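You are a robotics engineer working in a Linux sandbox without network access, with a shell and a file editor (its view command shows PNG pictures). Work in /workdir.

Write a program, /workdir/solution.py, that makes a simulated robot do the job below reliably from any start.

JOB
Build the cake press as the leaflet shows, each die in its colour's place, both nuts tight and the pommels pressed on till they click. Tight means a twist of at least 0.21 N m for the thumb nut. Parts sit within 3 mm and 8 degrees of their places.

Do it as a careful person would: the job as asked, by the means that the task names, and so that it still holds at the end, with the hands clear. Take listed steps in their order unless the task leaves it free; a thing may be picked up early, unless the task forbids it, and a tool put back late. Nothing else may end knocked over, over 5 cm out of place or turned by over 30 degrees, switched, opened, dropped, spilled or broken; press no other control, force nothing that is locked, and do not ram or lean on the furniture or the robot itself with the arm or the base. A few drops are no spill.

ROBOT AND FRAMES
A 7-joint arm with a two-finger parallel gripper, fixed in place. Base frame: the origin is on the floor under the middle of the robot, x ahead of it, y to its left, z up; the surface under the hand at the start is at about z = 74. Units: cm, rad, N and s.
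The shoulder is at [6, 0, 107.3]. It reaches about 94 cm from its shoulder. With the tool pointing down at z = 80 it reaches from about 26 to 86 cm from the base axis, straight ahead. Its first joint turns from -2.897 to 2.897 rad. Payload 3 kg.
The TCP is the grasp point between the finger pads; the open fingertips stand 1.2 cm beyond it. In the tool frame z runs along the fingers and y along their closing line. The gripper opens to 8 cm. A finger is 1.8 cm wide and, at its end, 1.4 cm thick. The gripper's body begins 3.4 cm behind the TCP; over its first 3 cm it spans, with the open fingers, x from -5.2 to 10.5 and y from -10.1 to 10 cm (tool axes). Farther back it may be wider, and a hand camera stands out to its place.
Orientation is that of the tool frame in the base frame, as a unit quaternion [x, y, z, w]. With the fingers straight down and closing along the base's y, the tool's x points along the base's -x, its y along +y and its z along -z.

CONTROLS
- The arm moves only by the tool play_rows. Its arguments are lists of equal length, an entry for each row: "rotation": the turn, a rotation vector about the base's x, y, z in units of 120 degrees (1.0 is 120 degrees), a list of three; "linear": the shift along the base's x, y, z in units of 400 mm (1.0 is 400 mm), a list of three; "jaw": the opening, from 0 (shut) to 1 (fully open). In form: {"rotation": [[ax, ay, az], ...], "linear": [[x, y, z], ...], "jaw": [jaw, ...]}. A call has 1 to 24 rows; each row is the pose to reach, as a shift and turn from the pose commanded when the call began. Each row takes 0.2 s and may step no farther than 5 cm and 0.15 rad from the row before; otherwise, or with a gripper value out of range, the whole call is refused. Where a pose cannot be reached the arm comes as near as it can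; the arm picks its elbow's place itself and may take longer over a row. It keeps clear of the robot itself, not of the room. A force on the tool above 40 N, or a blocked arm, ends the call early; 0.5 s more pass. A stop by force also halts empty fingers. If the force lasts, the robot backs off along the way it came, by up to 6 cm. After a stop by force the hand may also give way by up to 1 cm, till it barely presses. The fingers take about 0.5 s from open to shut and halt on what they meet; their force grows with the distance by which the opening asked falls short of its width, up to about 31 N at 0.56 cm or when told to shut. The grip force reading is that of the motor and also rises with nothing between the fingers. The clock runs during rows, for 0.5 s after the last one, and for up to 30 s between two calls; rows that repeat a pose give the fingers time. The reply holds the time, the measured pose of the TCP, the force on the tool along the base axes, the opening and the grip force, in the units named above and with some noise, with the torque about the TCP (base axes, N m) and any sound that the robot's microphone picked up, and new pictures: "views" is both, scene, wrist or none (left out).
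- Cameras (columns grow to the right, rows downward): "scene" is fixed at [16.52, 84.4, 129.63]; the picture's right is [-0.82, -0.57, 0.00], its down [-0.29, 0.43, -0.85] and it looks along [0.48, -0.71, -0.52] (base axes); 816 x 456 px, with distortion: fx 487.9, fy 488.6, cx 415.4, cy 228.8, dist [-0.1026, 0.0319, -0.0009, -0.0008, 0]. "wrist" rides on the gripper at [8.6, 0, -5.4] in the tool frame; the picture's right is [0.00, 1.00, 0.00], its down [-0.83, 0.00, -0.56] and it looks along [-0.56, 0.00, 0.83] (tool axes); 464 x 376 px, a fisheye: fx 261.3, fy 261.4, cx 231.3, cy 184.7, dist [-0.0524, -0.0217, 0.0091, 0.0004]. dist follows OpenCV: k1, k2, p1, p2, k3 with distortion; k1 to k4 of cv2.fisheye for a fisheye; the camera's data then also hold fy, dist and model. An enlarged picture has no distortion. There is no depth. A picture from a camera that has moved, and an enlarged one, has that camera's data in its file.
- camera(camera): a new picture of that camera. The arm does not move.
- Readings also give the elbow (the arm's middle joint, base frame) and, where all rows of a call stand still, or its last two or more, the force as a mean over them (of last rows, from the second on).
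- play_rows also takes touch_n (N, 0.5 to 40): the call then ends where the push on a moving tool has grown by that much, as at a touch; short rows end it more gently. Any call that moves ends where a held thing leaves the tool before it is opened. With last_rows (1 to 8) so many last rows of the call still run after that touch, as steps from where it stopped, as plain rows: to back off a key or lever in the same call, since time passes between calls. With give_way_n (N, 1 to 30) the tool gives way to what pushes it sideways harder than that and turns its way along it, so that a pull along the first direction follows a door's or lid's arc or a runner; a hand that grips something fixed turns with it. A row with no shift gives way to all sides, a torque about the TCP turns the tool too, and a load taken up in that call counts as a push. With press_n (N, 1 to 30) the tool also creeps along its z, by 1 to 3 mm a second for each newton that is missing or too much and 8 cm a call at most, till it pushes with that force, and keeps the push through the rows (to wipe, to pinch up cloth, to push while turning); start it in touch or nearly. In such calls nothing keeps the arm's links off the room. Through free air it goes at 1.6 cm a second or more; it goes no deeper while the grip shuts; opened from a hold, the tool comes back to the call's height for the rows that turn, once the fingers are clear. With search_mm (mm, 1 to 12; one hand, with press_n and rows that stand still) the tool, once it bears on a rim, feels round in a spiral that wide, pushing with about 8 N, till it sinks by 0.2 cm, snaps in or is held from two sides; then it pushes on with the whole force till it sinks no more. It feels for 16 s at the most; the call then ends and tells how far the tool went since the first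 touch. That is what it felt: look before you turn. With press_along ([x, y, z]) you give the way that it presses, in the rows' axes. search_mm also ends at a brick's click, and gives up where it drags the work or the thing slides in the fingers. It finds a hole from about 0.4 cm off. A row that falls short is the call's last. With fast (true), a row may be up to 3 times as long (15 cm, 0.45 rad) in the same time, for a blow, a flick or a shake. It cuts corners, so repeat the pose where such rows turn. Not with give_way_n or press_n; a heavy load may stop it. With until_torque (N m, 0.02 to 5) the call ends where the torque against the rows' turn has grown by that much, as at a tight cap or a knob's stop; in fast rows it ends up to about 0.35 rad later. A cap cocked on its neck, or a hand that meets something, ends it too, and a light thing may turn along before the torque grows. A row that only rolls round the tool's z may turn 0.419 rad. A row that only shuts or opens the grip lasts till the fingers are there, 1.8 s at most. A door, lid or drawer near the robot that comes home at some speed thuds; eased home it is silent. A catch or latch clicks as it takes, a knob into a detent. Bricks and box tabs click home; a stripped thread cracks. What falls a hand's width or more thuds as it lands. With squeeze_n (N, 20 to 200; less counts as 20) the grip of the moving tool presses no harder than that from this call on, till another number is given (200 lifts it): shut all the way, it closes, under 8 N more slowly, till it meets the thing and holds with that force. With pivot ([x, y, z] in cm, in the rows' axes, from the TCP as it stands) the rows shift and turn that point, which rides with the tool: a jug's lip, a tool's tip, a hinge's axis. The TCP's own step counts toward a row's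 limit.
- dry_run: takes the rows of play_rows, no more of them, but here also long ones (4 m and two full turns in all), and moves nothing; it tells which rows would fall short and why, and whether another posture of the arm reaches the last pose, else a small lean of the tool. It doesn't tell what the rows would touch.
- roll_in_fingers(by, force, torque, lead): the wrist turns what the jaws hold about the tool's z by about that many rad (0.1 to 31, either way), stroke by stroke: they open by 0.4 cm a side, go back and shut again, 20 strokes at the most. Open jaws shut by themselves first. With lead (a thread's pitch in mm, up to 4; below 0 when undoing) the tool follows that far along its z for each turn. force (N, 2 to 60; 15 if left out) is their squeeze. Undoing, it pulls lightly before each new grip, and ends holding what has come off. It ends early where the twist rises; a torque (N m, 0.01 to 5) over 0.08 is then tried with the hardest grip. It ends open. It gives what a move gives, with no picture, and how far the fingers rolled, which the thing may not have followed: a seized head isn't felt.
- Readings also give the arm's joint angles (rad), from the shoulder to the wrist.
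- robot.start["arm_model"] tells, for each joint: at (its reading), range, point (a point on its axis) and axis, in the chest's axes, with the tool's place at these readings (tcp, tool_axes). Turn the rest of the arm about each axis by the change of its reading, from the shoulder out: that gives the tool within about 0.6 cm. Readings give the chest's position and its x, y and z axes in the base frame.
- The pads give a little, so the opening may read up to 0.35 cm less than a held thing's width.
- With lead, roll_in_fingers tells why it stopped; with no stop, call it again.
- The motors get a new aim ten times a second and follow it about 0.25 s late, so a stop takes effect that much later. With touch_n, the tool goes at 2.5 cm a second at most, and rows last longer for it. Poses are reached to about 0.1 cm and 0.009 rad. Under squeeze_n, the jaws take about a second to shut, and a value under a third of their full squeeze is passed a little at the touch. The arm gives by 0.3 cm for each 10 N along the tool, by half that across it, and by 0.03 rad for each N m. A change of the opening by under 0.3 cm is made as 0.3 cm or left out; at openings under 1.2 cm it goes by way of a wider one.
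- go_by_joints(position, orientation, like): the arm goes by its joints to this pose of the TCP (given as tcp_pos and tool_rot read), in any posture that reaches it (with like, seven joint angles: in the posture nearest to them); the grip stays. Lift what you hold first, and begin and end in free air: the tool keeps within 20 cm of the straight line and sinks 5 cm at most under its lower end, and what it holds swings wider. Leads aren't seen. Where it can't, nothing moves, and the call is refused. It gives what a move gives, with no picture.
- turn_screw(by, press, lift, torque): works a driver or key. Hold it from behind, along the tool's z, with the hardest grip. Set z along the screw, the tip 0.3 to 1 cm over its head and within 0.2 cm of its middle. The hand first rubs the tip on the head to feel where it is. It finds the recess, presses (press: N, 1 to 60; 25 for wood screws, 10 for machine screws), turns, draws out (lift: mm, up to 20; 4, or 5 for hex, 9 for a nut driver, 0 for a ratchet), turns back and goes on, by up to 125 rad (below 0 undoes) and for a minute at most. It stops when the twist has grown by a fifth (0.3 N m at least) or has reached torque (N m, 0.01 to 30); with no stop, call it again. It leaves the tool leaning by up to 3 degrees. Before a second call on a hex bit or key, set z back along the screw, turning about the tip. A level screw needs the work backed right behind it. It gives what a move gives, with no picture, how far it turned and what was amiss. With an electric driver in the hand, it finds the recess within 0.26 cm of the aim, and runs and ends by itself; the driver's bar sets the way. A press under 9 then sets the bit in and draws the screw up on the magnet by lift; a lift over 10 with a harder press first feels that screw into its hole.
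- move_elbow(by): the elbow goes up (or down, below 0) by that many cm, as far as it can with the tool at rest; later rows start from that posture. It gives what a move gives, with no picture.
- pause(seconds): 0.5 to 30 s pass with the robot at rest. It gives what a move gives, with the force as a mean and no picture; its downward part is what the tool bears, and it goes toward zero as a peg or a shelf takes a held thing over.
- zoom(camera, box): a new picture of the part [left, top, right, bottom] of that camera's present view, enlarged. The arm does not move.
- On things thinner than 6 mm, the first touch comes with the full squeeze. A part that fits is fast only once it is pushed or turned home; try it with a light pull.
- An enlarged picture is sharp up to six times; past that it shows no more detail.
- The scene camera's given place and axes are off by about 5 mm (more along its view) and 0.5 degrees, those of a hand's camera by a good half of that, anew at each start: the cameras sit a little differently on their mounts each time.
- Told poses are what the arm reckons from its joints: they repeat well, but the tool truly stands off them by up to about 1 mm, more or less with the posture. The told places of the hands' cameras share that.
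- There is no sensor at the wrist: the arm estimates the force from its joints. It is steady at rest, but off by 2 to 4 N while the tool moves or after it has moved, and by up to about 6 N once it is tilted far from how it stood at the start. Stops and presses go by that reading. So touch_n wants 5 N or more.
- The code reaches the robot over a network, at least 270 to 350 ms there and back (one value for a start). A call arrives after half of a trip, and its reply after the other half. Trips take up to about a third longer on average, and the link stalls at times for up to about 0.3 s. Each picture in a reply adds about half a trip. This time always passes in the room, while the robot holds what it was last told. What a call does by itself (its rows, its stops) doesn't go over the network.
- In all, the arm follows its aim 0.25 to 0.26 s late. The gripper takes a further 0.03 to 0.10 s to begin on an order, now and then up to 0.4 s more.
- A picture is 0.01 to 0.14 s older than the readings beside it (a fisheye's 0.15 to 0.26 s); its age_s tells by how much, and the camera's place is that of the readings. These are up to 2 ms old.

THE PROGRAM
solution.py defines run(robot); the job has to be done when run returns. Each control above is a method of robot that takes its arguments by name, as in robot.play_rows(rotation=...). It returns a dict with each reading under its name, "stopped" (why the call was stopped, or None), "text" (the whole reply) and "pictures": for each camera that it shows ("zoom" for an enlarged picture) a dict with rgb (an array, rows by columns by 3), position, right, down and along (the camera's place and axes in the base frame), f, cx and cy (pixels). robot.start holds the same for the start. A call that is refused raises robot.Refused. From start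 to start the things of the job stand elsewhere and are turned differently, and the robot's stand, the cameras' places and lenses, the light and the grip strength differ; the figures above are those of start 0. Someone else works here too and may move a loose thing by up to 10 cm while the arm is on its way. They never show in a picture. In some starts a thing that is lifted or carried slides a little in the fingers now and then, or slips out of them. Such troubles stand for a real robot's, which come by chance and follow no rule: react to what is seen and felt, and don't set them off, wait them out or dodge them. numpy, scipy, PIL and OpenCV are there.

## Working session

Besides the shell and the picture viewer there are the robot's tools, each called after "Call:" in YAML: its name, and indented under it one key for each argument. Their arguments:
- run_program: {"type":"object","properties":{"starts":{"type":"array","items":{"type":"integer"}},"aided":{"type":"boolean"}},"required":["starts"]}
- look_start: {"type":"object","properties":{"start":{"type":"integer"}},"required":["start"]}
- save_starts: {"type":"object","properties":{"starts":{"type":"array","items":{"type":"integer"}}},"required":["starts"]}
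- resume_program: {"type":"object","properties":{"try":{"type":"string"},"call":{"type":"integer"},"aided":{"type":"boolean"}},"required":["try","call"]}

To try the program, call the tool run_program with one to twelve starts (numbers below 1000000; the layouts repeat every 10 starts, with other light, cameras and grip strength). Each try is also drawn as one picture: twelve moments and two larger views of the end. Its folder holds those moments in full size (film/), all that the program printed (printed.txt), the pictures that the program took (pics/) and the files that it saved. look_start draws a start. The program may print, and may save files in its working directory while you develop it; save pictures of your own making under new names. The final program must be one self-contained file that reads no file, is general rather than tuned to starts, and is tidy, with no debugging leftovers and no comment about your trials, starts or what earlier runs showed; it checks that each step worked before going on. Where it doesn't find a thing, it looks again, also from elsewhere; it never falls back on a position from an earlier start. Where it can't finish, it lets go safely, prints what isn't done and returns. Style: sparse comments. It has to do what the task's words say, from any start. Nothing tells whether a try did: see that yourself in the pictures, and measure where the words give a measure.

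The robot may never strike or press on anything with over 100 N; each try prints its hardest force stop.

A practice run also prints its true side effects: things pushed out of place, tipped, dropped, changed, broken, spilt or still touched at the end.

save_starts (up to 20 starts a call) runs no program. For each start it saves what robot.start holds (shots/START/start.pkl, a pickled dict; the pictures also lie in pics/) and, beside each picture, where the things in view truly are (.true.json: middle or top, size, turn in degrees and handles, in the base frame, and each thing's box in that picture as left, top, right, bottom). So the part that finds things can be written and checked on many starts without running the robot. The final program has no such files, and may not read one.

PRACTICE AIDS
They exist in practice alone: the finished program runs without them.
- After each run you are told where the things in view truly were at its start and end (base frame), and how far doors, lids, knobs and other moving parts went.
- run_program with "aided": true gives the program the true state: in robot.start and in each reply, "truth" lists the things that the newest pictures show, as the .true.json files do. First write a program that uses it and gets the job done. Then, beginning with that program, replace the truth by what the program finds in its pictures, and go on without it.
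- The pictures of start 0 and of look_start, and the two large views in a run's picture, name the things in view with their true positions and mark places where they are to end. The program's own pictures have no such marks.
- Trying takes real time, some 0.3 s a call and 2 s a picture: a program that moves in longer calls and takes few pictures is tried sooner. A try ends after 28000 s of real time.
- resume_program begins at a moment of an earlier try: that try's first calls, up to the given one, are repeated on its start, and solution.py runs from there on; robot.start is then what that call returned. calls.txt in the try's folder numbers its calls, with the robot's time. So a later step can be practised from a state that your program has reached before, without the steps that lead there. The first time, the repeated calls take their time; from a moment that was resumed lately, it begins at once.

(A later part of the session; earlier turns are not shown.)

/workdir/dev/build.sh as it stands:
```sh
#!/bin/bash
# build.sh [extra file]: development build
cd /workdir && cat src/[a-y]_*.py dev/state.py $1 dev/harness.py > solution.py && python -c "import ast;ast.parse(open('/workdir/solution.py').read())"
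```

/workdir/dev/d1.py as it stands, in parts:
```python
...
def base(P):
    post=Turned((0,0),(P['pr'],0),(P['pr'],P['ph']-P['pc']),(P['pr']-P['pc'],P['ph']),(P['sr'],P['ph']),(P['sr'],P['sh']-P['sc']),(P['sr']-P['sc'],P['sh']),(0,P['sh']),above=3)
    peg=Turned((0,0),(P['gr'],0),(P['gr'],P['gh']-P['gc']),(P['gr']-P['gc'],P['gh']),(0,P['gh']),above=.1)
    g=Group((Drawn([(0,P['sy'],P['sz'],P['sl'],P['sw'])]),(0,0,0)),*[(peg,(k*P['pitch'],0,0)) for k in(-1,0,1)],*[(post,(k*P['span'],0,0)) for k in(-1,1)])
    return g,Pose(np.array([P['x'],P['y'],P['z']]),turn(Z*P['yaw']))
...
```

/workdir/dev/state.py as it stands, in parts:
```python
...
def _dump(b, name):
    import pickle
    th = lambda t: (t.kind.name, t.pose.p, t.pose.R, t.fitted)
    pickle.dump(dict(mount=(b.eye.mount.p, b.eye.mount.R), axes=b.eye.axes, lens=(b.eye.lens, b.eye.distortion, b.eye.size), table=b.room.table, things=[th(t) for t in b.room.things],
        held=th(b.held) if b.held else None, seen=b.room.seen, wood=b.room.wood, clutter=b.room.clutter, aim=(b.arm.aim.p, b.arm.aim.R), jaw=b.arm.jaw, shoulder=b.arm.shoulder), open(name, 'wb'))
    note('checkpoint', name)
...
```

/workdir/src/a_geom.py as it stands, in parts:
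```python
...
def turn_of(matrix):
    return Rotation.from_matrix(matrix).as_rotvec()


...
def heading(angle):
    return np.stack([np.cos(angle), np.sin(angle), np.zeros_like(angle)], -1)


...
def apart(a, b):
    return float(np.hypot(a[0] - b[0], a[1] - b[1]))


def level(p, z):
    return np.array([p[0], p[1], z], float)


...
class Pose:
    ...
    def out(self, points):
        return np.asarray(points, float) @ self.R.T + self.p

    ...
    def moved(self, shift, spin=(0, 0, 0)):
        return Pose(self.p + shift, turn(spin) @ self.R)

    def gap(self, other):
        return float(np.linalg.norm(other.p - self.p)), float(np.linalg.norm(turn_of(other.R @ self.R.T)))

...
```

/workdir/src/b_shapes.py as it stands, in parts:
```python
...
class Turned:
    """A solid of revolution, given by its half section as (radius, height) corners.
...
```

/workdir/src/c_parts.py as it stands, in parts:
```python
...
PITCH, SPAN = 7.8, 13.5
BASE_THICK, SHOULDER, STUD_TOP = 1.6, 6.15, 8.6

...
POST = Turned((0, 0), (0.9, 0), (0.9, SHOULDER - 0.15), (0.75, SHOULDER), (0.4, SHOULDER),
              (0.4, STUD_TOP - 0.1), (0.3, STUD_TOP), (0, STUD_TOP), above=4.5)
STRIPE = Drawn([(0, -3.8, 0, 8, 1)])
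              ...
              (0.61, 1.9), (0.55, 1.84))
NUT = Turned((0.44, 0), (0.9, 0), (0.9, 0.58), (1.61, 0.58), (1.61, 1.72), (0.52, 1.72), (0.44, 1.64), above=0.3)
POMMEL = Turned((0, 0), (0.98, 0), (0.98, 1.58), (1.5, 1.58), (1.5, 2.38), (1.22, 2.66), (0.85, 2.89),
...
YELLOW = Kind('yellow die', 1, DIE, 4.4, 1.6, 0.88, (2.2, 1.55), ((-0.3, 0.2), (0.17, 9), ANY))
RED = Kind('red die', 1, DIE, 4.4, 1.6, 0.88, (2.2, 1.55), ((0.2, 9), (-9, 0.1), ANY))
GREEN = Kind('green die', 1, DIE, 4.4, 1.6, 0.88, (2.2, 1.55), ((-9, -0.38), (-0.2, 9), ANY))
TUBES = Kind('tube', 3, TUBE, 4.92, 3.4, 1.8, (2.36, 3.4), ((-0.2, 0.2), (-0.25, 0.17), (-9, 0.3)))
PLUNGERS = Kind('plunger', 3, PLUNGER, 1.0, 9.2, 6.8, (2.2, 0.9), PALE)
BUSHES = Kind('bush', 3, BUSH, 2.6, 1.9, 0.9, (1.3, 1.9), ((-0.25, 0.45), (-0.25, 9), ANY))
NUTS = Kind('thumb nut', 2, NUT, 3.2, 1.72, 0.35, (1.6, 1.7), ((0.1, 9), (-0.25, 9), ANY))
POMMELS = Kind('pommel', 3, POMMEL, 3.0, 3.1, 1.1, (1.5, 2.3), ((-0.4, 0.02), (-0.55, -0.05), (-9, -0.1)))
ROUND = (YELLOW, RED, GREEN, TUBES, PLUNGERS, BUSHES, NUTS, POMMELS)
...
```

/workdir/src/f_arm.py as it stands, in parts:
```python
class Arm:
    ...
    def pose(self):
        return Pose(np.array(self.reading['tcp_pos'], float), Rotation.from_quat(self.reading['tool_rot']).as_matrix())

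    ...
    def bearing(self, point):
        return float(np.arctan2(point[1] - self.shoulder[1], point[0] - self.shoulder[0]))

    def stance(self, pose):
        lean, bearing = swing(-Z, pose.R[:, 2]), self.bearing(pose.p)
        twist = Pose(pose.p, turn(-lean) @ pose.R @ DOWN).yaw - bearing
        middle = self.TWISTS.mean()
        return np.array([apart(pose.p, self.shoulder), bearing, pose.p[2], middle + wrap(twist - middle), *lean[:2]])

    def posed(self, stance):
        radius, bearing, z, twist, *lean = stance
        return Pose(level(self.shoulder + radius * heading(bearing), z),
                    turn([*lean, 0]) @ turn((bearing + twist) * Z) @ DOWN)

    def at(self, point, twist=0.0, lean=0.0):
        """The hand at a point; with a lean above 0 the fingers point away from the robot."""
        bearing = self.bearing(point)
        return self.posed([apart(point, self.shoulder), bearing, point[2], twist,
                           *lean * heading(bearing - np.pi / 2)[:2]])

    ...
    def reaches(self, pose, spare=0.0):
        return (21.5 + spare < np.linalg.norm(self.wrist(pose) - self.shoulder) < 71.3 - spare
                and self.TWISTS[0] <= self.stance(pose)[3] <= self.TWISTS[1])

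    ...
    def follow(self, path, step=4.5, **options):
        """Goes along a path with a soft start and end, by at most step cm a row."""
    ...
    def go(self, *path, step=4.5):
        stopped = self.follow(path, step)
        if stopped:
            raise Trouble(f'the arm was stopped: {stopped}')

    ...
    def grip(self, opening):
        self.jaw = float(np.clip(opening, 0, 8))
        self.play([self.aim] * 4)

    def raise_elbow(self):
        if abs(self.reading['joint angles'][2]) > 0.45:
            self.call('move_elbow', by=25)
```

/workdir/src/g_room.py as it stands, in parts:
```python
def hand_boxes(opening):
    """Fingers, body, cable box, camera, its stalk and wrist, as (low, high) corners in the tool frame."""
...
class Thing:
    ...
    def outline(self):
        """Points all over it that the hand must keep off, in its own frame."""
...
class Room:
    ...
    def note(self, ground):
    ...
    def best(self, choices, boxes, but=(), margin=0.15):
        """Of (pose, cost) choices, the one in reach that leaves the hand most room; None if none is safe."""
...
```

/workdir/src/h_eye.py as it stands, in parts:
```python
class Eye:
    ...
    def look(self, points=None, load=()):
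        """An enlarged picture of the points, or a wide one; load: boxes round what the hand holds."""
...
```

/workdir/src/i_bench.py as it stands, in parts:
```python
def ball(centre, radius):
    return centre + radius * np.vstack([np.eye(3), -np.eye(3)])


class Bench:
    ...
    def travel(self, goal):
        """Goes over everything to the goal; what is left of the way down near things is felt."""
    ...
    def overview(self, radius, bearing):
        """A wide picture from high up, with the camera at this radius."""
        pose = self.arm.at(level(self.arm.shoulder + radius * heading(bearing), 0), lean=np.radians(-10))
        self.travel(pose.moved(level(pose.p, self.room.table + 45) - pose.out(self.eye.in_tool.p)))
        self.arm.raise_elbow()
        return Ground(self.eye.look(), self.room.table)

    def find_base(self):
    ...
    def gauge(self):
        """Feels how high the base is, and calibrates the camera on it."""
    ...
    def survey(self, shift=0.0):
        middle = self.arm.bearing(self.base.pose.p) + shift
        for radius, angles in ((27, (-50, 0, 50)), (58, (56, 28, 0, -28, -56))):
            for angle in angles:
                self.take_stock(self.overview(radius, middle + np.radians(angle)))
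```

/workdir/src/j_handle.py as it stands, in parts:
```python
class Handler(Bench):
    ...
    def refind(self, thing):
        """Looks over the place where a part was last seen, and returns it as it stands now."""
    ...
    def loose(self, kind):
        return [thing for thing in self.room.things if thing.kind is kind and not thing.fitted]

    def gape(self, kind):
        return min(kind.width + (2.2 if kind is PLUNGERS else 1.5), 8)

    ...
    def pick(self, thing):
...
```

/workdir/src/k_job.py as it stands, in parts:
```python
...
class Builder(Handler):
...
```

View /tmp/m0.png

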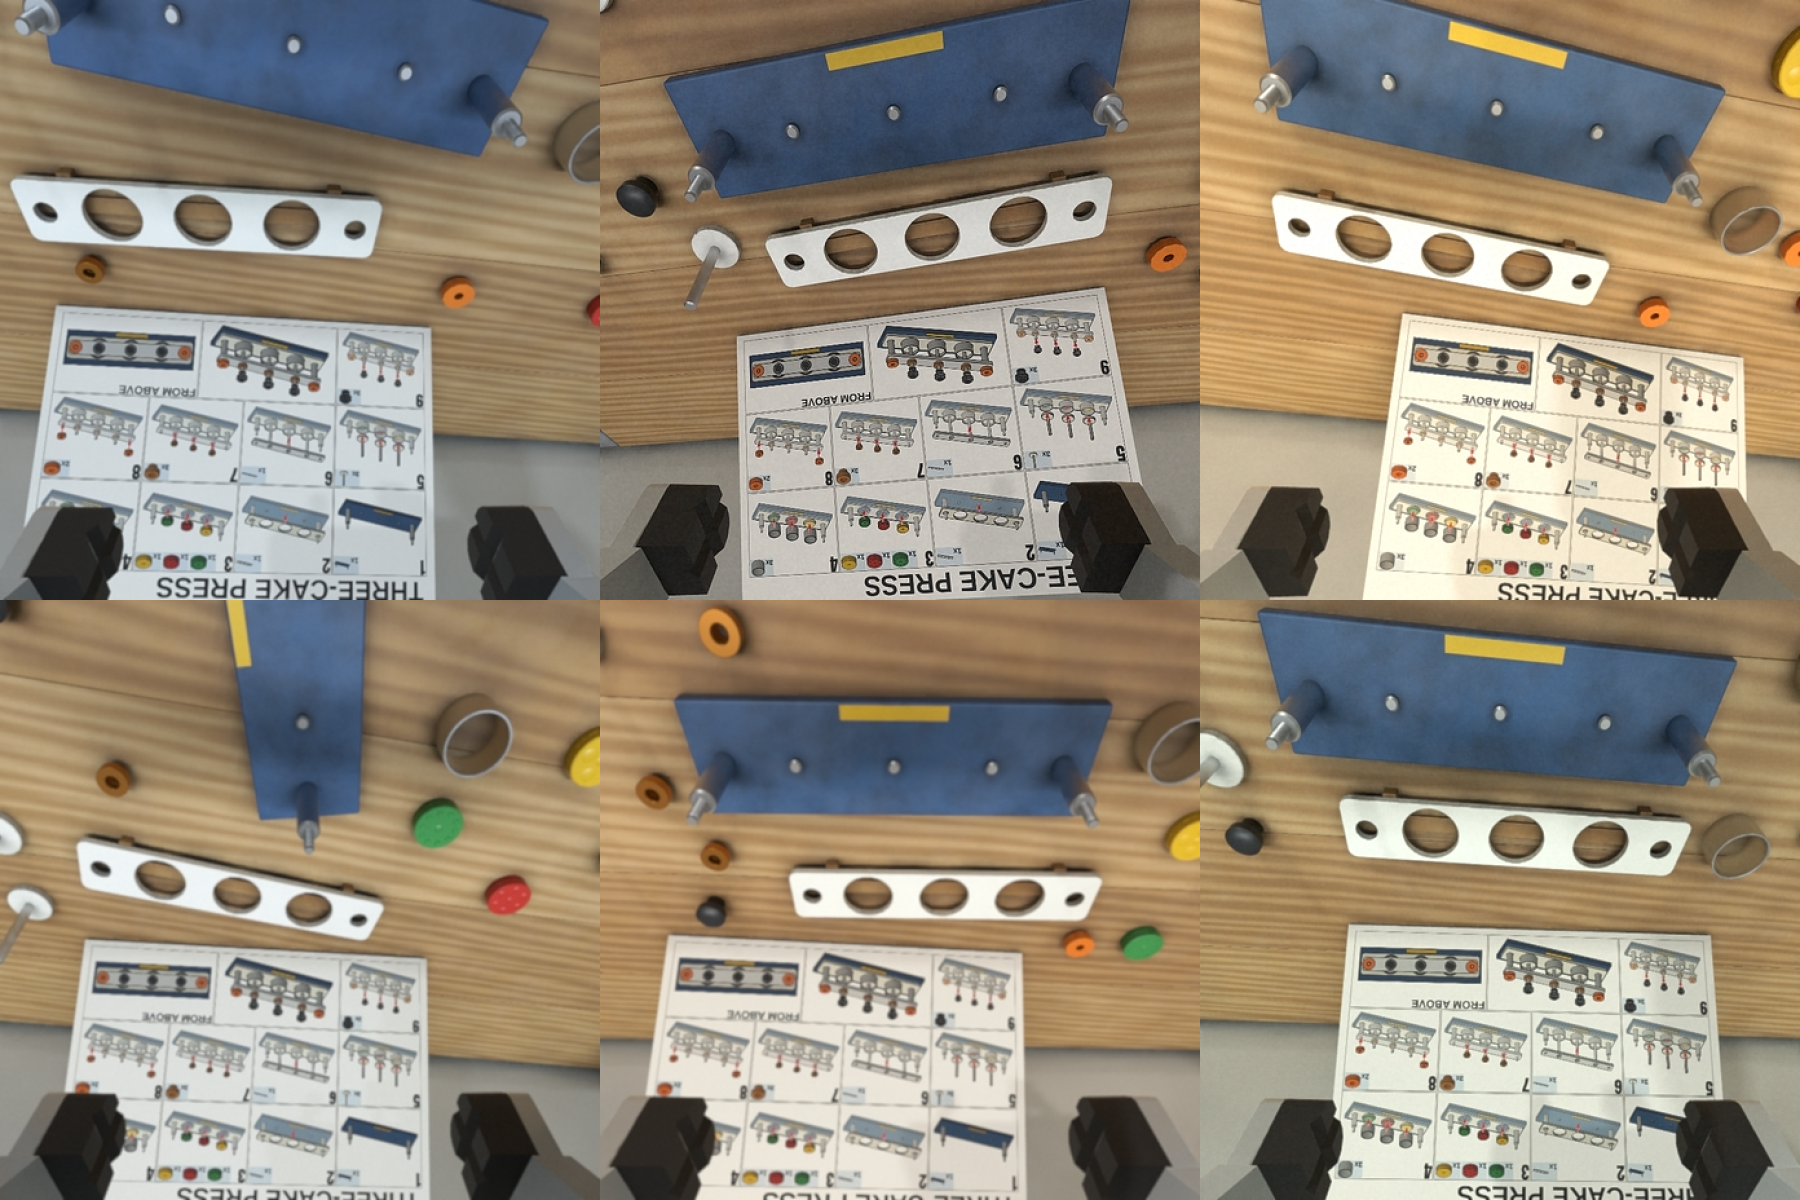

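View /tmp/m1.png

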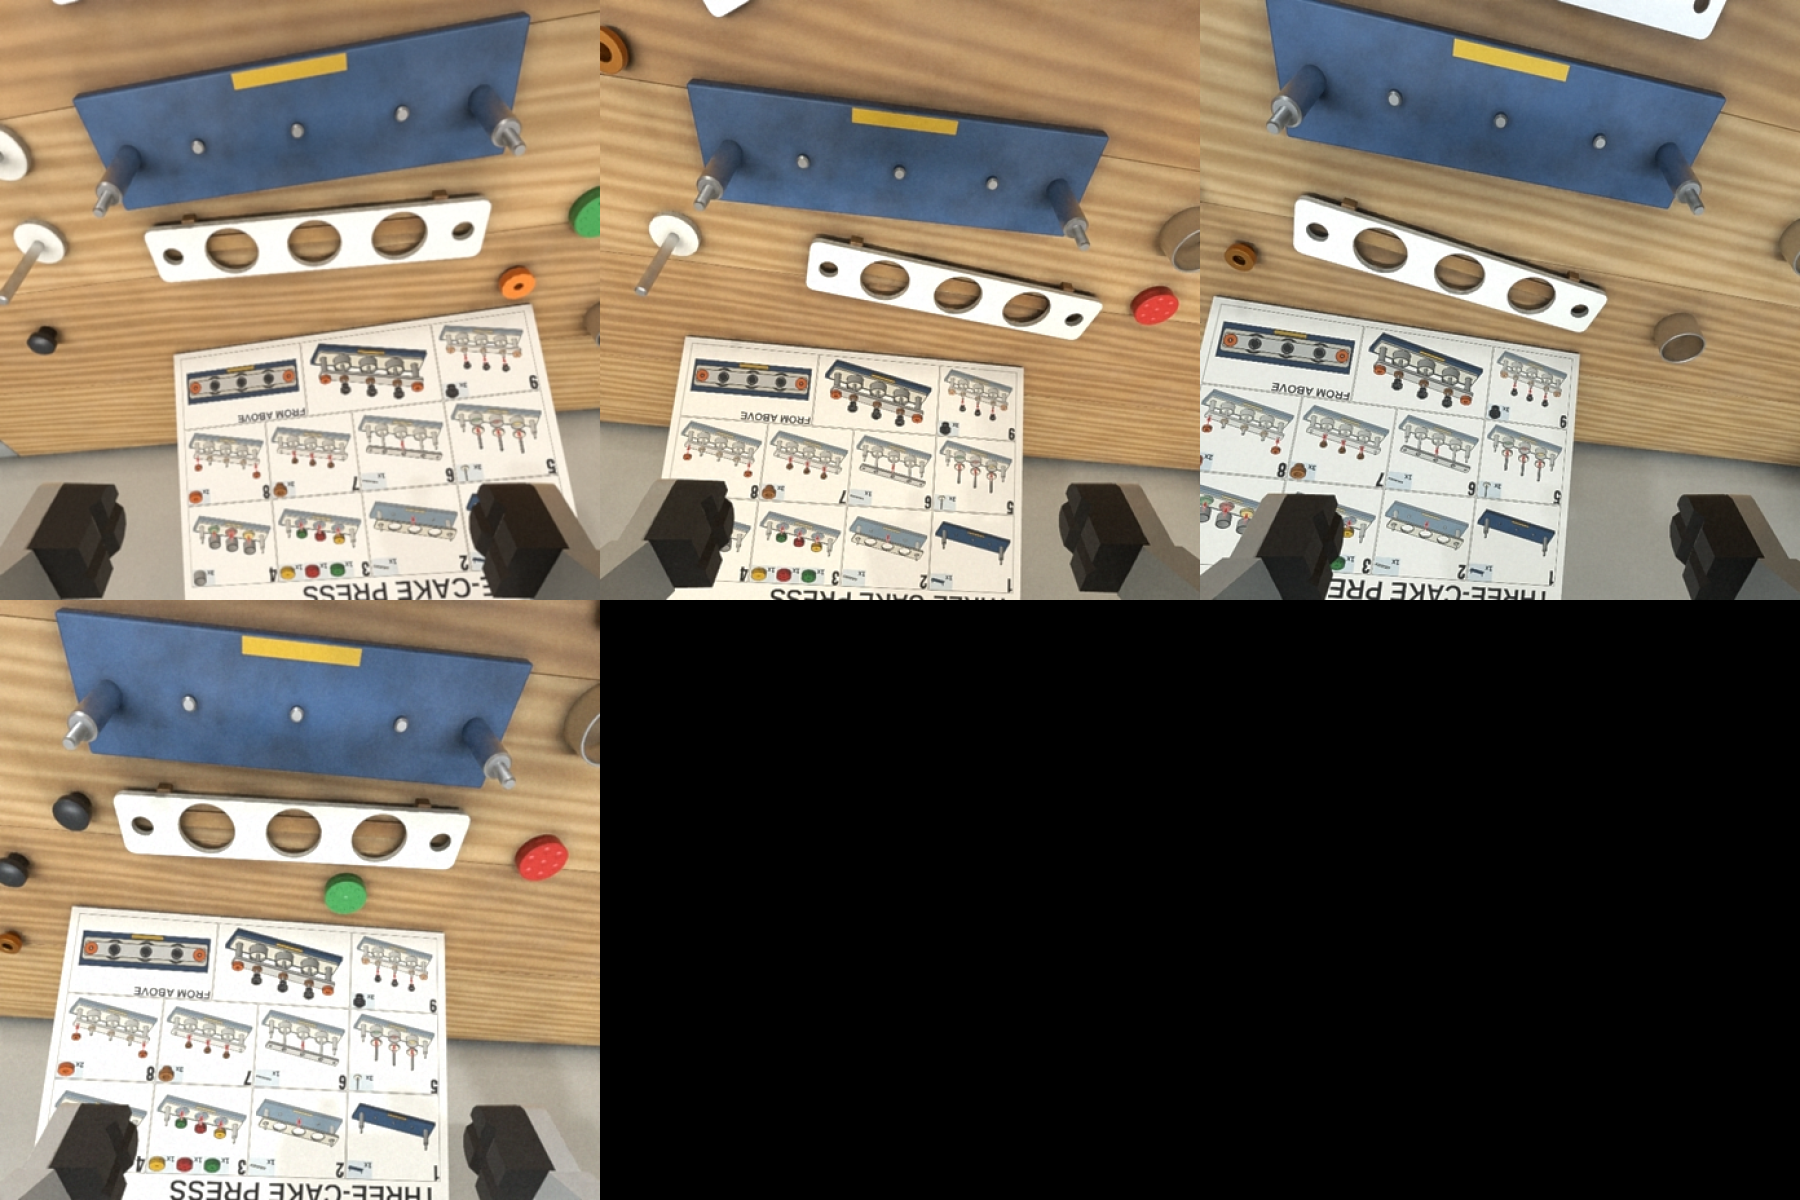

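```bash
cd /workdir; for s in 1 5; do echo == $s; sed -n '/state14/,$p' runs/022_start$s/log.txt | grep -v inspect | cut -c1-230 | grep -E '^#|stopp|roll' | head -60; done
```

```text
== 1
#399 checkpoint state14.pkl
#404 sight thumb nut 0.658 [0.076 0.02 0.024] -0 [-15 0 -0]
#407 grip 3.13 28.1
#409 hold thumb nut 0.735 [0.142 0.002 1.48] [0.168 0.002 -0.054] [-0.08 1.446 -0.001] 3.13
#411 target thumb nut 0.688 [0.007 -0.001 -0.023] 35.831
#414 hold thumb nut 0.757 [0.131 0.009 1.49] [-0.012 0.006 0.01] [-0.063 0.049 -0] 3.13
#417 lowered thumb nut 0.827 [-0.034 -0.012 0.851] [0.2 -1.3 0.4]
#418 rolled 6.28 dict_keys(['stopped', 'text', 'clock', 'tcp_pos', 'tool_rot', 'wrist_force', 'mean force', 'ft_torque', 'opening', 'grasp_force', 'joint angles', 'elbow', 'chest position', 'chest axes', 'fingers rolled', 'strokes
fingers rolled: 6.283
#420 seated thumb nut 0.683 [-0.042 0.055 0.638]
#422 rolled 12.56 dict_keys(['stopped', 'text', 'clock', 'tcp_pos', 'tool_rot', 'wrist_force', 'mean force', 'ft_torque', 'opening', 'grasp_force', 'joint angles', 'elbow', 'chest position', 'chest axes', 'fingers rolled', 'stroke
fingers rolled: 12.566
#424 seated thumb nut 0.662 [0.048 -0.029 0.441]
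#426 rolled 25 dict_keys(['stopped', 'text', 'clock', 'tcp_pos', 'tool_rot', 'wrist_force', 'mean force', 'ft_torque', 'opening', 'grasp_force', 'joint angles', 'elbow', 'chest position', 'chest axes', 'fingers rolled', 'strokes',
fingers rolled: 15.533
#428 seated thumb nut 0.642 [0.012 -0.008 0.145]
#430 rolled 25 dict_keys(['stopped', 'text', 'clock', 'tcp_pos', 'tool_rot', 'wrist_force', 'mean force', 'ft_torque', 'opening', 'grasp_force', 'joint angles', 'elbow', 'chest position', 'chest axes', 'fingers rolled', 'strokes',
fingers rolled: 6.336
stopped: the twist at the wrist rose to the torque asked for
#432 seated thumb nut 0.665 [0.003 -0.084 0.067]
#434 seated thumb nut 0.669 [0.013 -0.065 0.112]
#434 checkpoint state15.pkl
#440 sight thumb nut 0.646 [-0.103 0.018 0.035] -0 [15 0 -0]
#443 grip 3.13 28.3
#445 hold thumb nut 0.744 [0.054 -0.007 1.526] [0.071 -0.007 -0.018] [-0.059 1.495 -0.001] 3.13
#447 target thumb nut 0.765 [0.005 -0.043 -0.005] -22.699
#450 hold thumb nut 0.753 [0.064 -0.007 1.522] [0.009 -0 -0.004] [-0.007 0.055 -0] 3.13
#453 lowered thumb nut 0.827 [-0.06 0.055 0.832] [0.5 -1.4 1.5]
#454 rolled 6.28 dict_keys(['stopped', 'text', 'clock', 'tcp_pos', 'tool_rot', 'wrist_force', 'mean force', 'ft_torque', 'opening', 'grasp_force', 'joint angles', 'elbow', 'chest position', 'chest axes', 'fingers rolled', 'strokes
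fingers rolled: 6.283
#456 seated thumb nut 0.679 [-0.018 -0.052 0.669]
#458 rolled 12.56 dict_keys(['stopped', 'text', 'clock', 'tcp_pos', 'tool_rot', 'wrist_force', 'mean force', 'ft_torque', 'opening', 'grasp_force', 'joint angles', 'elbow', 'chest position', 'chest axes', 'fingers rolled', 'stroke
fingers rolled: 12.566
#460 seated thumb nut 0.661 [-0.017 -0.057 0.41]
#462 rolled 25 dict_keys(['stopped', 'text', 'clock', 'tcp_pos', 'tool_rot', 'wrist_force', 'mean force', 'ft_torque', 'opening', 'grasp_force', 'joint angles', 'elbow', 'chest position', 'chest axes', 'fingers rolled', 'strokes',
fingers rolled: 17.628
#464 seated thumb nut 0.684 [0.007 -0.058 0.078]
#466 rolled 25 dict_keys(['stopped', 'text', 'clock', 'tcp_pos', 'tool_rot', 'wrist_force', 'mean force', 'ft_torque', 'opening', 'grasp_force', 'joint angles', 'elbow', 'chest position', 'chest axes', 'fingers rolled', 'strokes',
fingers rolled: 1.117
stopped: the twist at the wrist rose to the torque asked for
#468 seated thumb nut 0.687 [-0.018 -0.091 0.067]
#470 seated thumb nut 0.668 [-0.022 -0.06 0.067]
#470 checkpoint state16.pkl
#475 sight pommel 0.823 [0.008 -0.029 0.019] 0 [5 0 -0]
#478 grip 2.86 27.3
#480 hold pommel 0.921 [0.003 -0.002 2.283] [0.076 -0.002 -0.018] [0.135 0.324 0] 2.86
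#482 target pommel 0.993 [-0.002 0.054 0.025] 16.441
#485 hold pommel 0.918 [0.012 -0.004 2.279] [0.009 -0.002 -0.005] [0.073 0.08 -0] 2.86
#488 lowered pommel 0.481 [0.018 0.003 0.457] [1.1 0 1.6]
#489 pushed 0.332 [0.12 0.035 0.307] dict_keys(['stopped', 'text', 'clock', 'tcp_pos', 'tool_rot', 'wrist_force', 'ft_torque', 'opening', 'grasp_force', 'joint angles', 'elbow', "joints allow a turn about the tool's z of", 'chest 
stopped in row 14: the force on the tool changed by as much as was asked; the commanded pose now lies on the row's line, as far along as the tool got
#493 seated pommel 0.754 [-0.022 -0.044 0.282]
#496 tapped [-0.044 0.021 0.1] low a turn about the tool's z of: [2.967, -4.014]
stopped in row 20: the force on the tool changed by as much as was asked; the commanded pose now lies on the row's line, as far along as the tool got
#498 seated pommel 0.699 [-0.032 0.037 0.303]
#498 checkpoint state17.pkl
#503 sight pommel 0.837 [0.103 -0.073 -0.035] 0 [15 0 -0]
#506 grip 2.89 29
#508 hold pommel 0.9 [0.064 -0.007 2.246] [0.062 -0.007 -0.039] [0.083 0.379 0] 2.89
#510 target pommel 0.991 [0.103 0.057 0.017] 23.816
== 5
#419 checkpoint state14.pkl
#424 sight thumb nut 0.659 [-0.001 -0.08 0.029] 0 [50 0 -0]
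#427 grip 3.03 33
#429 hold thumb nut 0.781 [0.049 -0.016 1.554] [0.051 -0.016 -0.025] [-0.024 1.45 -0] 3.03
#431 target thumb nut 0.688 [0.024 0.014 -0.02] 27.474
#434 hold thumb nut 0.811 [0.036 -0.017 1.565] [-0.013 -0.001 0.011] [-0.045 -0.015 0] 3.03
#436 lowered thumb nut 1.344 [-0.021 0.004 1.364] [-2.1 -0.8 0.7]
#437 rolled 6.28 dict_keys(['stopped', 'text', 'clock', 'tcp_pos', 'tool_rot', 'wrist_force', 'mean force', 'ft_torque', 'opening', 'grasp_force', 'joint angles', 'elbow', 'chest position', 'chest axes', 'fingers rolled', 'strokes
fingers rolled: 6.283
#439 seated thumb nut 0.638 [0.076 -0.048 0.711]
#441 rolled 12.56 dict_keys(['stopped', 'text', 'clock', 'tcp_pos', 'tool_rot', 'wrist_force', 'mean force', 'ft_torque', 'opening', 'grasp_force', 'joint angles', 'elbow', 'chest position', 'chest axes', 'fingers rolled', 'stroke
fingers rolled: 12.566
#443 seated thumb nut 0.671 [0.088 -0.035 0.465]
#445 rolled 25 dict_keys(['stopped', 'text', 'clock', 'tcp_pos', 'tool_rot', 'wrist_force', 'mean force', 'ft_torque', 'opening', 'grasp_force', 'joint angles', 'elbow', 'chest position', 'chest axes', 'fingers rolled', 'strokes',
fingers rolled: 18.5
#447 seated thumb nut 0.672 [-0.011 -0.009 0.089]
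#449 rolled 25 dict_keys(['stopped', 'text', 'clock', 'tcp_pos', 'tool_rot', 'wrist_force', 'mean force', 'ft_torque', 'opening', 'grasp_force', 'joint angles', 'elbow', 'chest position', 'chest axes', 'fingers rolled', 'strokes',
fingers rolled: 3.211
stopped: the twist at the wrist rose to the torque asked for
#451 seated thumb nut 0.624 [0.077 -0.039 0.054]
#453 seated thumb nut 0.638 [0.083 -0.056 0.063]
#453 checkpoint state15.pkl
#458 sight thumb nut 0.647 [-0.02 -0.03 0.008] 0 [15 0 -0]
#461 grip 3.11 32.9
#463 hold thumb nut 0.723 [0.087 -0.005 1.522] [0.067 -0.005 -0.02] [-0.17 1.192 -0.002] 3.11
#465 target thumb nut 0.697 [0.029 0.038 0.005] 51.393
#468 hold thumb nut 0.746 [0.092 -0.004 1.523] [0.005 0.001 0.001] [-0.126 0.15 -0] 3.11
#471 lowered thumb nut 1.305 [-0.008 -0.047 1.3] [-1.3 0 -0.2]
#472 rolled 6.28 dict_keys(['stopped', 'text', 'clock', 'tcp_pos', 'tool_rot', 'wrist_force', 'mean force', 'ft_torque', 'opening', 'grasp_force', 'joint angles', 'elbow', 'chest position', 'chest axes', 'fingers rolled', 'strokes
fingers rolled: 6.283
#474 seated thumb nut 0.645 [0 0.008 0.714]
#476 rolled 12.56 dict_keys(['stopped', 'text', 'clock', 'tcp_pos', 'tool_rot', 'wrist_force', 'mean force', 'ft_torque', 'opening', 'grasp_force', 'joint angles', 'elbow', 'chest position', 'chest axes', 'fingers rolled', 'stroke
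fingers rolled: 12.566
#478 seated thumb nut 0.646 [0.002 0.019 0.481]
#480 rolled 25 dict_keys(['stopped', 'text', 'clock', 'tcp_pos', 'tool_rot', 'wrist_force', 'mean force', 'ft_torque', 'opening', 'grasp_force', 'joint angles', 'elbow', 'chest position', 'chest axes', 'fingers rolled', 'strokes',
fingers rolled: 15.882
#482 seated thumb nut 0.648 [-0.006 0.04 0.154]
#484 rolled 25 dict_keys(['stopped', 'text', 'clock', 'tcp_pos', 'tool_rot', 'wrist_force', 'mean force', 'ft_torque', 'opening', 'grasp_force', 'joint angles', 'elbow', 'chest position', 'chest axes', 'fingers rolled', 'strokes',
fingers rolled: 6.353
stopped: the twist at the wrist rose to the torque asked for
#486 seated thumb nut 0.67 [0.048 -0.027 0.021]
#488 seated thumb nut 0.663 [0.029 -0.044 0.031]
#488 checkpoint state16.pkl
#493 sight pommel 0.859 [0.052 -0.001 0.016] 0 [15 0 -0]
#496 grip 2.85 32.9
#498 hold pommel 0.956 [0.002 -0.012 2.25] [0.038 -0.012 -0.012] [0.035 0.194 0] 2.85
#500 target pommel 0.967 [-0.033 0.009 0.017] 18.116
#503 hold pommel 0.878 [0.005 -0.023 2.243] [0.002 -0.011 -0.007] [0.183 -0.11 -0.001] 2.85
#506 lowered pommel 0.477 [0.047 0.009 0.46] [-1.9 0.2 1.2]
#507 pushed 0.327 [0.163 0.014 0.31] dict_keys(['stopped', 'text', 'clock', 'tcp_pos', 'tool_rot', 'wrist_force', 'ft_torque', 'opening', 'grasp_force', 'joint angles', 'elbow', "joints allow a turn about the tool's z of", 'chest 
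stopped in row 14: the force on the tool changed by as much as was asked; the commanded pose now lies on the row's line, as far along as the tool got
#511 seated pommel 0.654 [-0.039 0.068 0.347]
#514 tapped [0.069 0.037 0.16] urn about the tool's z of: [2.967, -3.84]
stopped in row 20: the force on the tool changed by as much as was asked; the commanded pose now lies on the row's line, as far along as the tool got
#516 seated pommel 0.593 [-0.05 0.176 0.314]
#516 checkpoint state17.pkl
#521 sight pommel 0.911 [0.063 -0.004 -0.006] 0 [15 0 -0]
#524 grip 2.89 32.9
#526 hold pommel 0.952 [-0.024 -0.008 2.264] [0.032 -0.008 -0.026] [0.07 0.204 -0] 2.89
#528 target pommel 0.991 [-0.013 0.033 0.003] 17.767
```

```bash
cd /workdir; grep -A22 roll_in runs/022_start1/texts.txt | head -90 | cut -c1-260; grep -h -i -E 'heard|sound' runs/022_*/texts.txt | sort | uniq -c; grep -h -i -E 'stopped' runs/02*/texts.txt runs/01*/texts.txt | sed 's/[0-9.]\+/N/g' | sort | uniq -c
```

```text
#418 roll_in_fingers
clock: 800.0
tcp_pos: [63.13, 5.94, 84.98]
tool_rot: [-0.379, 0.925, 0.004, 0.015]
wrist_force: [-0.4, 0.0, -0.2]
mean force: [-0.28, -0.01, -0.2]
ft_torque: [0.02, -0.02, 0.0]
opening: 4.86
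grasp_force: 0.1
joint angles: [-0.052, 0.414, 0.15, 2.152, -0.084, 0.557, -0.621]
elbow: [26.2, 0.2, 133.0]
chest position: [0.01, -0.0, 107.29]
chest axes: [[1.0, 0.0, 0.0], [0.0, 1.0, 0.0], [0.0, 0.0, 1.0]]
fingers rolled: 6.283
strokes: 4
#419 play_rows
clock: 801.9
tcp_pos: [63.13, 5.94, 84.98]
tool_rot: [-0.378, 0.926, 0.004, 0.014]
wrist_force: [-0.3, -0.1, -0.2]
mean force: [-0.34, 0.0, -0.2]
ft_torque: [0.02, -0.01, -0.01]
opening: 4.35
--
#422 roll_in_fingers
clock: 845.4
tcp_pos: [63.08, 5.86, 84.64]
tool_rot: [0.927, 0.375, 0.014, -0.004]
wrist_force: [0.0, -0.9, -0.2]
mean force: [0.39, -0.96, -0.02]
ft_torque: [0.03, 0.05, 0.01]
opening: 4.83
grasp_force: 0.1
joint angles: [0.775, 0.532, -0.665, 2.122, 0.576, 0.641, 2.08]
elbow: [25.01, 11.49, 131.19]
chest position: [0.01, -0.0, 107.29]
chest axes: [[1.0, 0.0, 0.0], [0.0, 1.0, 0.0], [0.0, 0.0, 1.0]]
fingers rolled: 12.566
strokes: 5
#423 play_rows
clock: 847.5
tcp_pos: [63.08, 5.86, 84.64]
tool_rot: [0.927, 0.375, 0.014, -0.004]
wrist_force: [0.1, -1.0, -0.2]
mean force: [0.05, -0.96, -0.31]
ft_torque: [0.05, 0.07, 0.02]
opening: 4.42
--
#426 roll_in_fingers
clock: 911.7
tcp_pos: [63.1, 5.9, 84.6]
tool_rot: [0.893, 0.45, 0.013, -0.002]
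wrist_force: [0.7, -0.9, 0.9]
mean force: [0.74, -0.71, 0.93]
ft_torque: [0.16, 0.13, 0.05]
opening: 4.86
grasp_force: 0.0
joint angles: [0.593, 0.475, -0.482, 2.133, 0.408, 0.597, 2.028]
elbow: [25.5, 8.48, 132.09]
chest position: [0.01, -0.0, 107.29]
chest axes: [[1.0, 0.0, 0.0], [0.0, 1.0, 0.0], [0.0, 0.0, 1.0]]
fingers rolled: 15.533
strokes: 6
#427 play_rows
clock: 913.4
tcp_pos: [63.1, 5.9, 84.59]
tool_rot: [0.893, 0.45, 0.013, -0.002]
wrist_force: [0.7, -0.7, 0.9]
mean force: [0.71, -0.82, 0.96]
ft_torque: [0.14, 0.14, 0.05]
opening: 4.35
--
#430 roll_in_fingers
clock: 969.0
tcp_pos: [63.02, 5.91, 84.3]
tool_rot: [-0.359, 0.933, 0.005, 0.017]
wrist_force: [-0.3, 0.0, -0.5]
mean force: [-0.24, 0.05, -0.38]
ft_torque: [0.03, -0.07, 0.07]
opening: 4.76
grasp_force: 0.1
joint angles: [-0.017, 0.422, 0.115, 2.157, -0.056, 0.534, -0.6]
elbow: [26.5, 0.61, 132.67]
chest position: [0.01, -0.0, 107.29]
chest axes: [[1.0, 0.0, 0.0], [0.0, 1.0, 0.0], [0.0, 0.0, 1.0]]
fingers rolled: 6.336
strokes: 6
stopped: the twist at the wrist rose to the torque asked for
#431 play_rows
clock: 970.6
     12 heard: snap
      2 stopped in row N: it sank and bears again, or is held from two sides; the commanded pose is now the measured one
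    171 stopped in row N: the force on the tool changed by as much as was asked; the commanded pose now lies on the row's line, as far along as the tool got
      3 stopped in row N: the held thing left the tool; the commanded pose is now the measured one
      8 stopped: the twist at the wrist rose to the torque asked for
```

```bash
cd /workdir; cp -r src /tmp/src_022; python - <<'E'
import re
p='src/c_parts.py'; s=open(p).read()
s=s.replace("1.6, 6.15, 8.6","1.6, 6.2, 8.6").replace("(0.4, STUD_TOP - 0.1), (0.3, STUD_TOP)","(0.4, STUD_TOP - 0.2), (0.3, STUD_TOP)")
s=s.replace("NUT = Turned((0.44, 0), (0.9, 0), (0.9, 0.58), (1.61, 0.58), (1.61, 1.72), (0.52, 1.72), (0.44, 1.64), above=0.3)","NUT = Turned((0.45, 0), (0.9, 0), (0.9, 0.6), (1.615, 0.6), (1.615, 1.66), (0.45, 1.66), above=0.3, rough=0.03)")
s=s.replace("BUSH, 2.6, 1.9, 0.9,","BUSH, 2.6, 1.9, 1.15,").replace("NUT, 3.2, 1.72, 0.35, (1.6, 1.7)","NUT, 3.2, 1.66, 0.35, (1.6, 1.66)").replace("POMMEL, 3.0, 3.1, 1.1","POMMEL, 3.0, 2.9, 1.1")
open(p,'w').write(s)
E
cat > dev/t_drop.py <<'E'

def run(robot):
    b = Builder(robot); arm, room = b.arm, b.room
    b.find_base(); b.gauge(); b.survey()
    _dump(b, 'state00.pkl')
    arm.go(arm.at(np.array([55, 0, 100.])))
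    for r, twist, lean, az in ((55, 180, 50, 0), (55, 180, 70, 0), (45, 180, 60, 0), (55, 0, -50, 0), (55, 0, 50, 90), (70, 0, -30, 0)):
        st = [r, 0, room.table + 3, np.radians(twist), *np.radians(lean) * heading(np.radians(az) - np.pi / 2)[:2]]
        a = arm.stance(arm.aim)
        rows = [arm.posed(s) for s in np.linspace(a, st, 9)[1:]]
        res = robot.dry_run(linear=[((row.p - arm.aim.p) / 40).tolist() for row in rows], rotation=[(turn_of(row.R @ arm.aim.R.T) / np.radians(120)).tolist() for row in rows], jaw=[1] * 8)
        note('dry', r, twist, lean, az, arm.reaches(rows[-1]), {k: v for k, v in res.items() if k != 'pictures'})
    plan = [(BUSHES, 0, 7), (BUSHES, 65, 4), (BUSHES, 100, 5), (POMMELS, 0, 7), (POMMELS, 70, 3), (POMMELS, 100, 4), (PLUNGERS, 0, 6), (PLUNGERS, 45, 2),
            (NUTS, 45, 3), (NUTS, 110, 4), (RED, 115, 4), (GREEN, 90, 1), (TUBES, 85, 0.7), (YELLOW, 0, 9)]
    for n, (kind, angle, height) in enumerate(plan):
        try:
            thing = min(b.loose(kind), key=lambda t: apart(t.pose.p, arm.shoulder))
            thing = b.refind(thing); place = thing.pose.p.copy()
            lean = min(angle / 2, 45) if kind is not PLUNGERS else 0
            if lean > 20:
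                def leaned(t, margin=0.15):
                    for l in np.radians([lean, 35, 28, 20, 10, 0]):
                        centre = t.pose.p + max(kind.tips + 0.7, 0.2 + 1.2 * np.cos(l) + 0.9 * abs(np.sin(l))) * Z
                        g = room.best([(arm.at(centre, tw, l), 0) for tw in (np.pi, 0)], hand_boxes(b.gape(kind)), [t], margin)
                        if g: return g
                b.grasp_for = leaned
            try: b.pick(thing)
            finally: b.__dict__.pop('grasp_for', None)
            st = arm.stance(arm.aim); l0 = np.linalg.norm(st[4:])
            arm.go(arm.aim.moved(14 * Z))
            up = arm.at(arm.aim.p, st[3], max(l0 - np.radians(angle), np.radians(-62)))
            arm.go(up)
            low = min((arm.aim @ b.held.pose).out(b.held.outline())[:, 2].min(), arm.aim.out(np.array([c for box in hand_boxes(5)[:8] for c in itertools.product(*box.T)]))[:, 2].min())
            arm.follow([arm.aim.moved((room.table + height - low) * Z)], 0.5, touch_n=8)
            note('DROP', n, kind.name, np.degrees((arm.pose @ b.held.pose).tilt), arm.pose.p, arm.reading['joint angles'], arm.aim.gap(arm.pose))
            b.held = None; arm.grip(8); note('heard', arm.reading.get('heard'))
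            arm.go(arm.aim.moved(10 * Z))
            spot = level(arm.shoulder + np.clip(apart(place, arm.shoulder) - 9, 30, 72) * heading(arm.bearing(place)), room.table + 27)
            b.travel(arm.at(spot)); arm.raise_elbow()
            b.eye.look(); note('WIDE', n, kind.name, place)
            _dump(b, f'state{n + 1:02d}.pkl')
            b.eye.look(ball(place + Z, 6)); note('ZOOM', n)
            room.things.append(Thing(kind, Pose(place), True))
        except Trouble as e:
            note('TROUBLE', n, e); b.held = None; arm.grip(8); arm.follow([arm.aim.moved(6 * Z)], 0.5, touch_n=8)
    for radius, angles in ((27, (-50, 0, 50)), (58, (56, 28, 0, -28, -56))):
        for angle in angles:
            b.overview(radius, arm.bearing(b.base.pose.p) + np.radians(angle)); note('OVER')
E
dev/build.sh dev/t_drop.py
```

```text
(no output)
```

Call:
run_program:
  starts: [1]

```text
start 1: the program ran to its end; ended at 659 s after 340 calls; force stops 0; side effects: none; picture: runs/023_start1/film.png
truly, at the start (base frame, cm): press base middle [63.5, -7.5, 79.1], turned -89.0 degrees; bed plate middle [74.5, -5.5, 75.6], turned -86.0 degrees; guide bar middle [46.9, -5.1, 74.5], turned 71.0 degrees; yellow pattern die middle [76.9, 34.3, 74.8], turned 44.0 degrees; forming tube middle [71.8, 20.6, 75.7], turned -16.0 degrees; plunger middle [53.0, -26.2, 78.6], turned 8.0 degrees; guide bush middle [40.2, -23.6, 74.9], turned 70.0 degrees; red pattern die middle [35.0, 8.6, 74.8], turned 151.0 degrees; forming tube middle [83.1, 24.2, 75.7], turned -32.0 degrees; plunger middle [64.8, -36.8, 78.6], turned -84.0 degrees; guide bush middle [59.3, -39.0, 74.9], turned 175.0 degrees; green pattern die middle [47.5, 29.3, 74.8], turned 143.0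 degrees; forming tube middle [56.2, 17.4, 75.7], turned 160.0 degrees; plunger middle [73.5, -26.5, 78.6], turned -158.0 degrees; guide bush middle [54.2, -49.3, 74.9], turned -26.0 degrees; black pommel middle [67.1, -30.2, 75.4], turned -97.0 degrees
truly, at the end (base frame, cm): press base middle [63.5, -7.5, 79.1], turned -89.0 degrees; bed plate middle [74.5, -5.5, 75.6], turned -86.0 degrees; guide bar middle [46.9, -5.1, 74.5], turned 71.0 degrees; plunger middle [63.2, -29.8, 75.4], turned 92.0 degrees; guide bush middle [40.3, -23.6, 74.9], turned 71.0 degrees; red pattern die middle [35.0, 8.6, 74.8], turned 151.0 degrees; plunger middle [60.7, -34.4, 78.6], turned -94.0 degrees; guide bush middle [54.3, -35.5, 74.9], turned -67.0 degrees; green pattern die middle [47.5, 29.3, 74.8], turned 143.0 degrees; forming tube middle [56.2, 17.4, 75.7], turned 160.0 degrees; plunger middle [73.5, -26.5, 78.6], turned -158.0 degrees; guide bush middle [53.3, -48.4, 75.1], turned -8.0 degrees; black pommel middle [66.9, -33.7, 75.4], turned 43.0 degrees; black pommel middle [68.6, -37.6, 75.4], turned 9.0 degrees; black pommel middle [66.7, -54.6, 75.4], turned -34.0 degrees; thumb nut middle [58.2, 29.1, 74.8], turned 79.0 degrees
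```

```bash
cd /workdir; grep -E 'dry|DROP|TROUB|heard|WIDE|end' runs/023_start1/log.txt | cut -c1-420; grep -A6 dry_run runs/023_start1/texts.txt | cut -c1-400 | head -30
```

```text
#68 dry 55 180 50 0 True {'stopped': None, 'text': 'every row is in reach', 'every row is in reach': ''}
#69 dry 55 180 70 0 True {'stopped': None, 'text': 'would fall short: row 7, 8 (row 7: joint 5 at its end (1 is at the shoulder); short by 2.1 cm and 0.314 rad; no clear posture reaches the last pose from here; it does with the tool turned by [0.087, 0.0, 0.244] rad about the base axes)', 'would fall short': 'row 7, 8 (row 7: joint 5 at its end (1 is at the shoulder); short by 2.1 cm and 0.314 rad; no clear posture r
#70 dry 45 180 60 0 True {'stopped': None, 'text': 'would fall short: row 7, 8 (row 7: joint 5 at its end (1 is at the shoulder); short by 0.9 cm and 0.122 rad; no clear posture reaches the last pose from here; it does with the tool turned by [0.122, 0.0, 0.227] rad about the base axes)', 'would fall short': 'row 7, 8 (row 7: joint 5 at its end (1 is at the shoulder); short by 0.9 cm and 0.122 rad; no clear posture r
#71 dry 55 0 -50 0 True {'stopped': None, 'text': 'every row is in reach', 'every row is in reach': ''}
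#72 dry 55 0 50 90 True {'stopped': None, 'text': 'every row is in reach', 'every row is in reach': ''}
#73 dry 70 0 -30 0 False {'stopped': None, 'text': 'would fall short: row 8 (row 8: the arm is stretched; short by 1.1 cm and 0.017 rad; no clear posture reaches the last pose from here; it does with the tool turned by [0.314, -0.367, -0.192] rad about the base axes)', 'would fall short': 'row 8 (row 8: the arm is stretched; short by 1.1 cm and 0.017 rad; no clear posture reaches the last pose from here; it does with
#86 DROP 0 bush 0.189 [40.19 -23.62 83.29] [-0.384 0.134 -0.204 2.677 0.082 0.33 -0.319] [0.04 0.002]
#87 heard None
#90 WIDE 0 bush [40.234 -23.584 74.005]
#105 DROP 1 bush 65.603 [59.32 -39.09 80.97] [-0.836 1.15 0.382 0.939 -0.307 1.674 -3.018] [0 0]
#106 heard None
#110 WIDE 1 bush [59.226 -39.028 73.988]
#126 DROP 2 bush 75.334 [54.1 -49.25 84.35] [-0.927 1.232 0.339 0.67 -0.286 1.792 -3.056] [0.044 0.247]
#127 heard None
#131 WIDE 2 bush [54.139 -49.319 73.952]
#145 DROP 3 pommel 1.34 [67.13 -30.24 83.32] [-0.173 0.738 -0.33 1.663 0.325 0.787 1.203] [0.049 0.005]
#146 heard None
#149 WIDE 3 pommel [67.055 -30.305 73.983]
#165 DROP 4 pommel 55.016 [60.12 -48.55 78.98] [-0.806 1.34 0.218 0.585 -0.208 1.58 -3.084] [0.116 0.146]
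#166 heard None
#170 WIDE 4 pommel [60.234 -48.71 73.979]
#186 DROP 5 pommel 25.992 [73.21 -40.13 83.22] [-0.686 1.283 0.401 0.642 -0.387 1.361 -3.047] [0.05 0.555]
#187 heard None
#191 WIDE 5 pommel [73.271 -40.173 73.975]
#205 DROP 6 plunger 3.541 [52.96 -26.18 88.13] [-0.531 0.269 0.023 2.262 -0.024 0.62 -0.241] [0.037 0.009]
#206 heard None
#209 WIDE 6 plunger [53.033 -26.243 73.951]
#224 DROP 7 plunger 27.187 [64.57 -36.71 83.34] [-0.559 1.15 0 0.81 -0.002 1.662 -0.262] [0.116 0.171]
#225 heard None
#228 WIDE 7 plunger [64.798 -36.874 73.95]
#244 DROP 8 thumb nut 44.131 [64.84 32.8 78.85] [0.112 1.152 0.656 1.133 -0.576 1.459 -2.887] [0.029 0.007]
#245 heard None
#249 WIDE 8 thumb nut [64.904 32.726 73.954]
#258 TROUBLE 9 the hand met something on its way
#274 TROUBLE 10 the grasp missed the red die
#288 TROUBLE 11 the grasp missed the green die
#301 TROUBLE 12 the grasp missed the tube
#317 DROP 13 yellow die 0.369 [76.88 34.36 85.11] [0.567 1.091 -0.218 0.937 0.216 1.131 -0.335] [0.049 0.002]
#318 heard thud
#321 WIDE 13 yellow die [76.955 34.199 73.958]
#340 end 688.608 22.543
#68 dry_run
every row is in reach
#69 dry_run
would fall short: row 7, 8 (row 7: joint 5 at its end (1 is at the shoulder); short by 2.1 cm and 0.314 rad; no clear posture reaches the last pose from here; it does with the tool turned by [0.087, 0.0, 0.244] rad about the base axes)
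#70 dry_run
would fall short: row 7, 8 (row 7: joint 5 at its end (1 is at the shoulder); short by 0.9 cm and 0.122 rad; no clear posture reaches the last pose from here; it does with the tool turned by [0.122, 0.0, 0.227] rad about the base axes)
#71 dry_run
every row is in reach
#72 dry_run
every row is in reach
#73 dry_run
would fall short: row 8 (row 8: the arm is stretched; short by 1.1 cm and 0.017 rad; no clear posture reaches the last pose from here; it does with the tool turned by [0.314, -0.367, -0.192] rad about the base axes)
#74 play_rows
clock: 115.3
tcp_pos: [32.8, -18.51, 101.01]
tool_rot: [0.298, 0.954, 0.0, 0.0]
wrist_force: [2.6, 1.5, 0.3]
```

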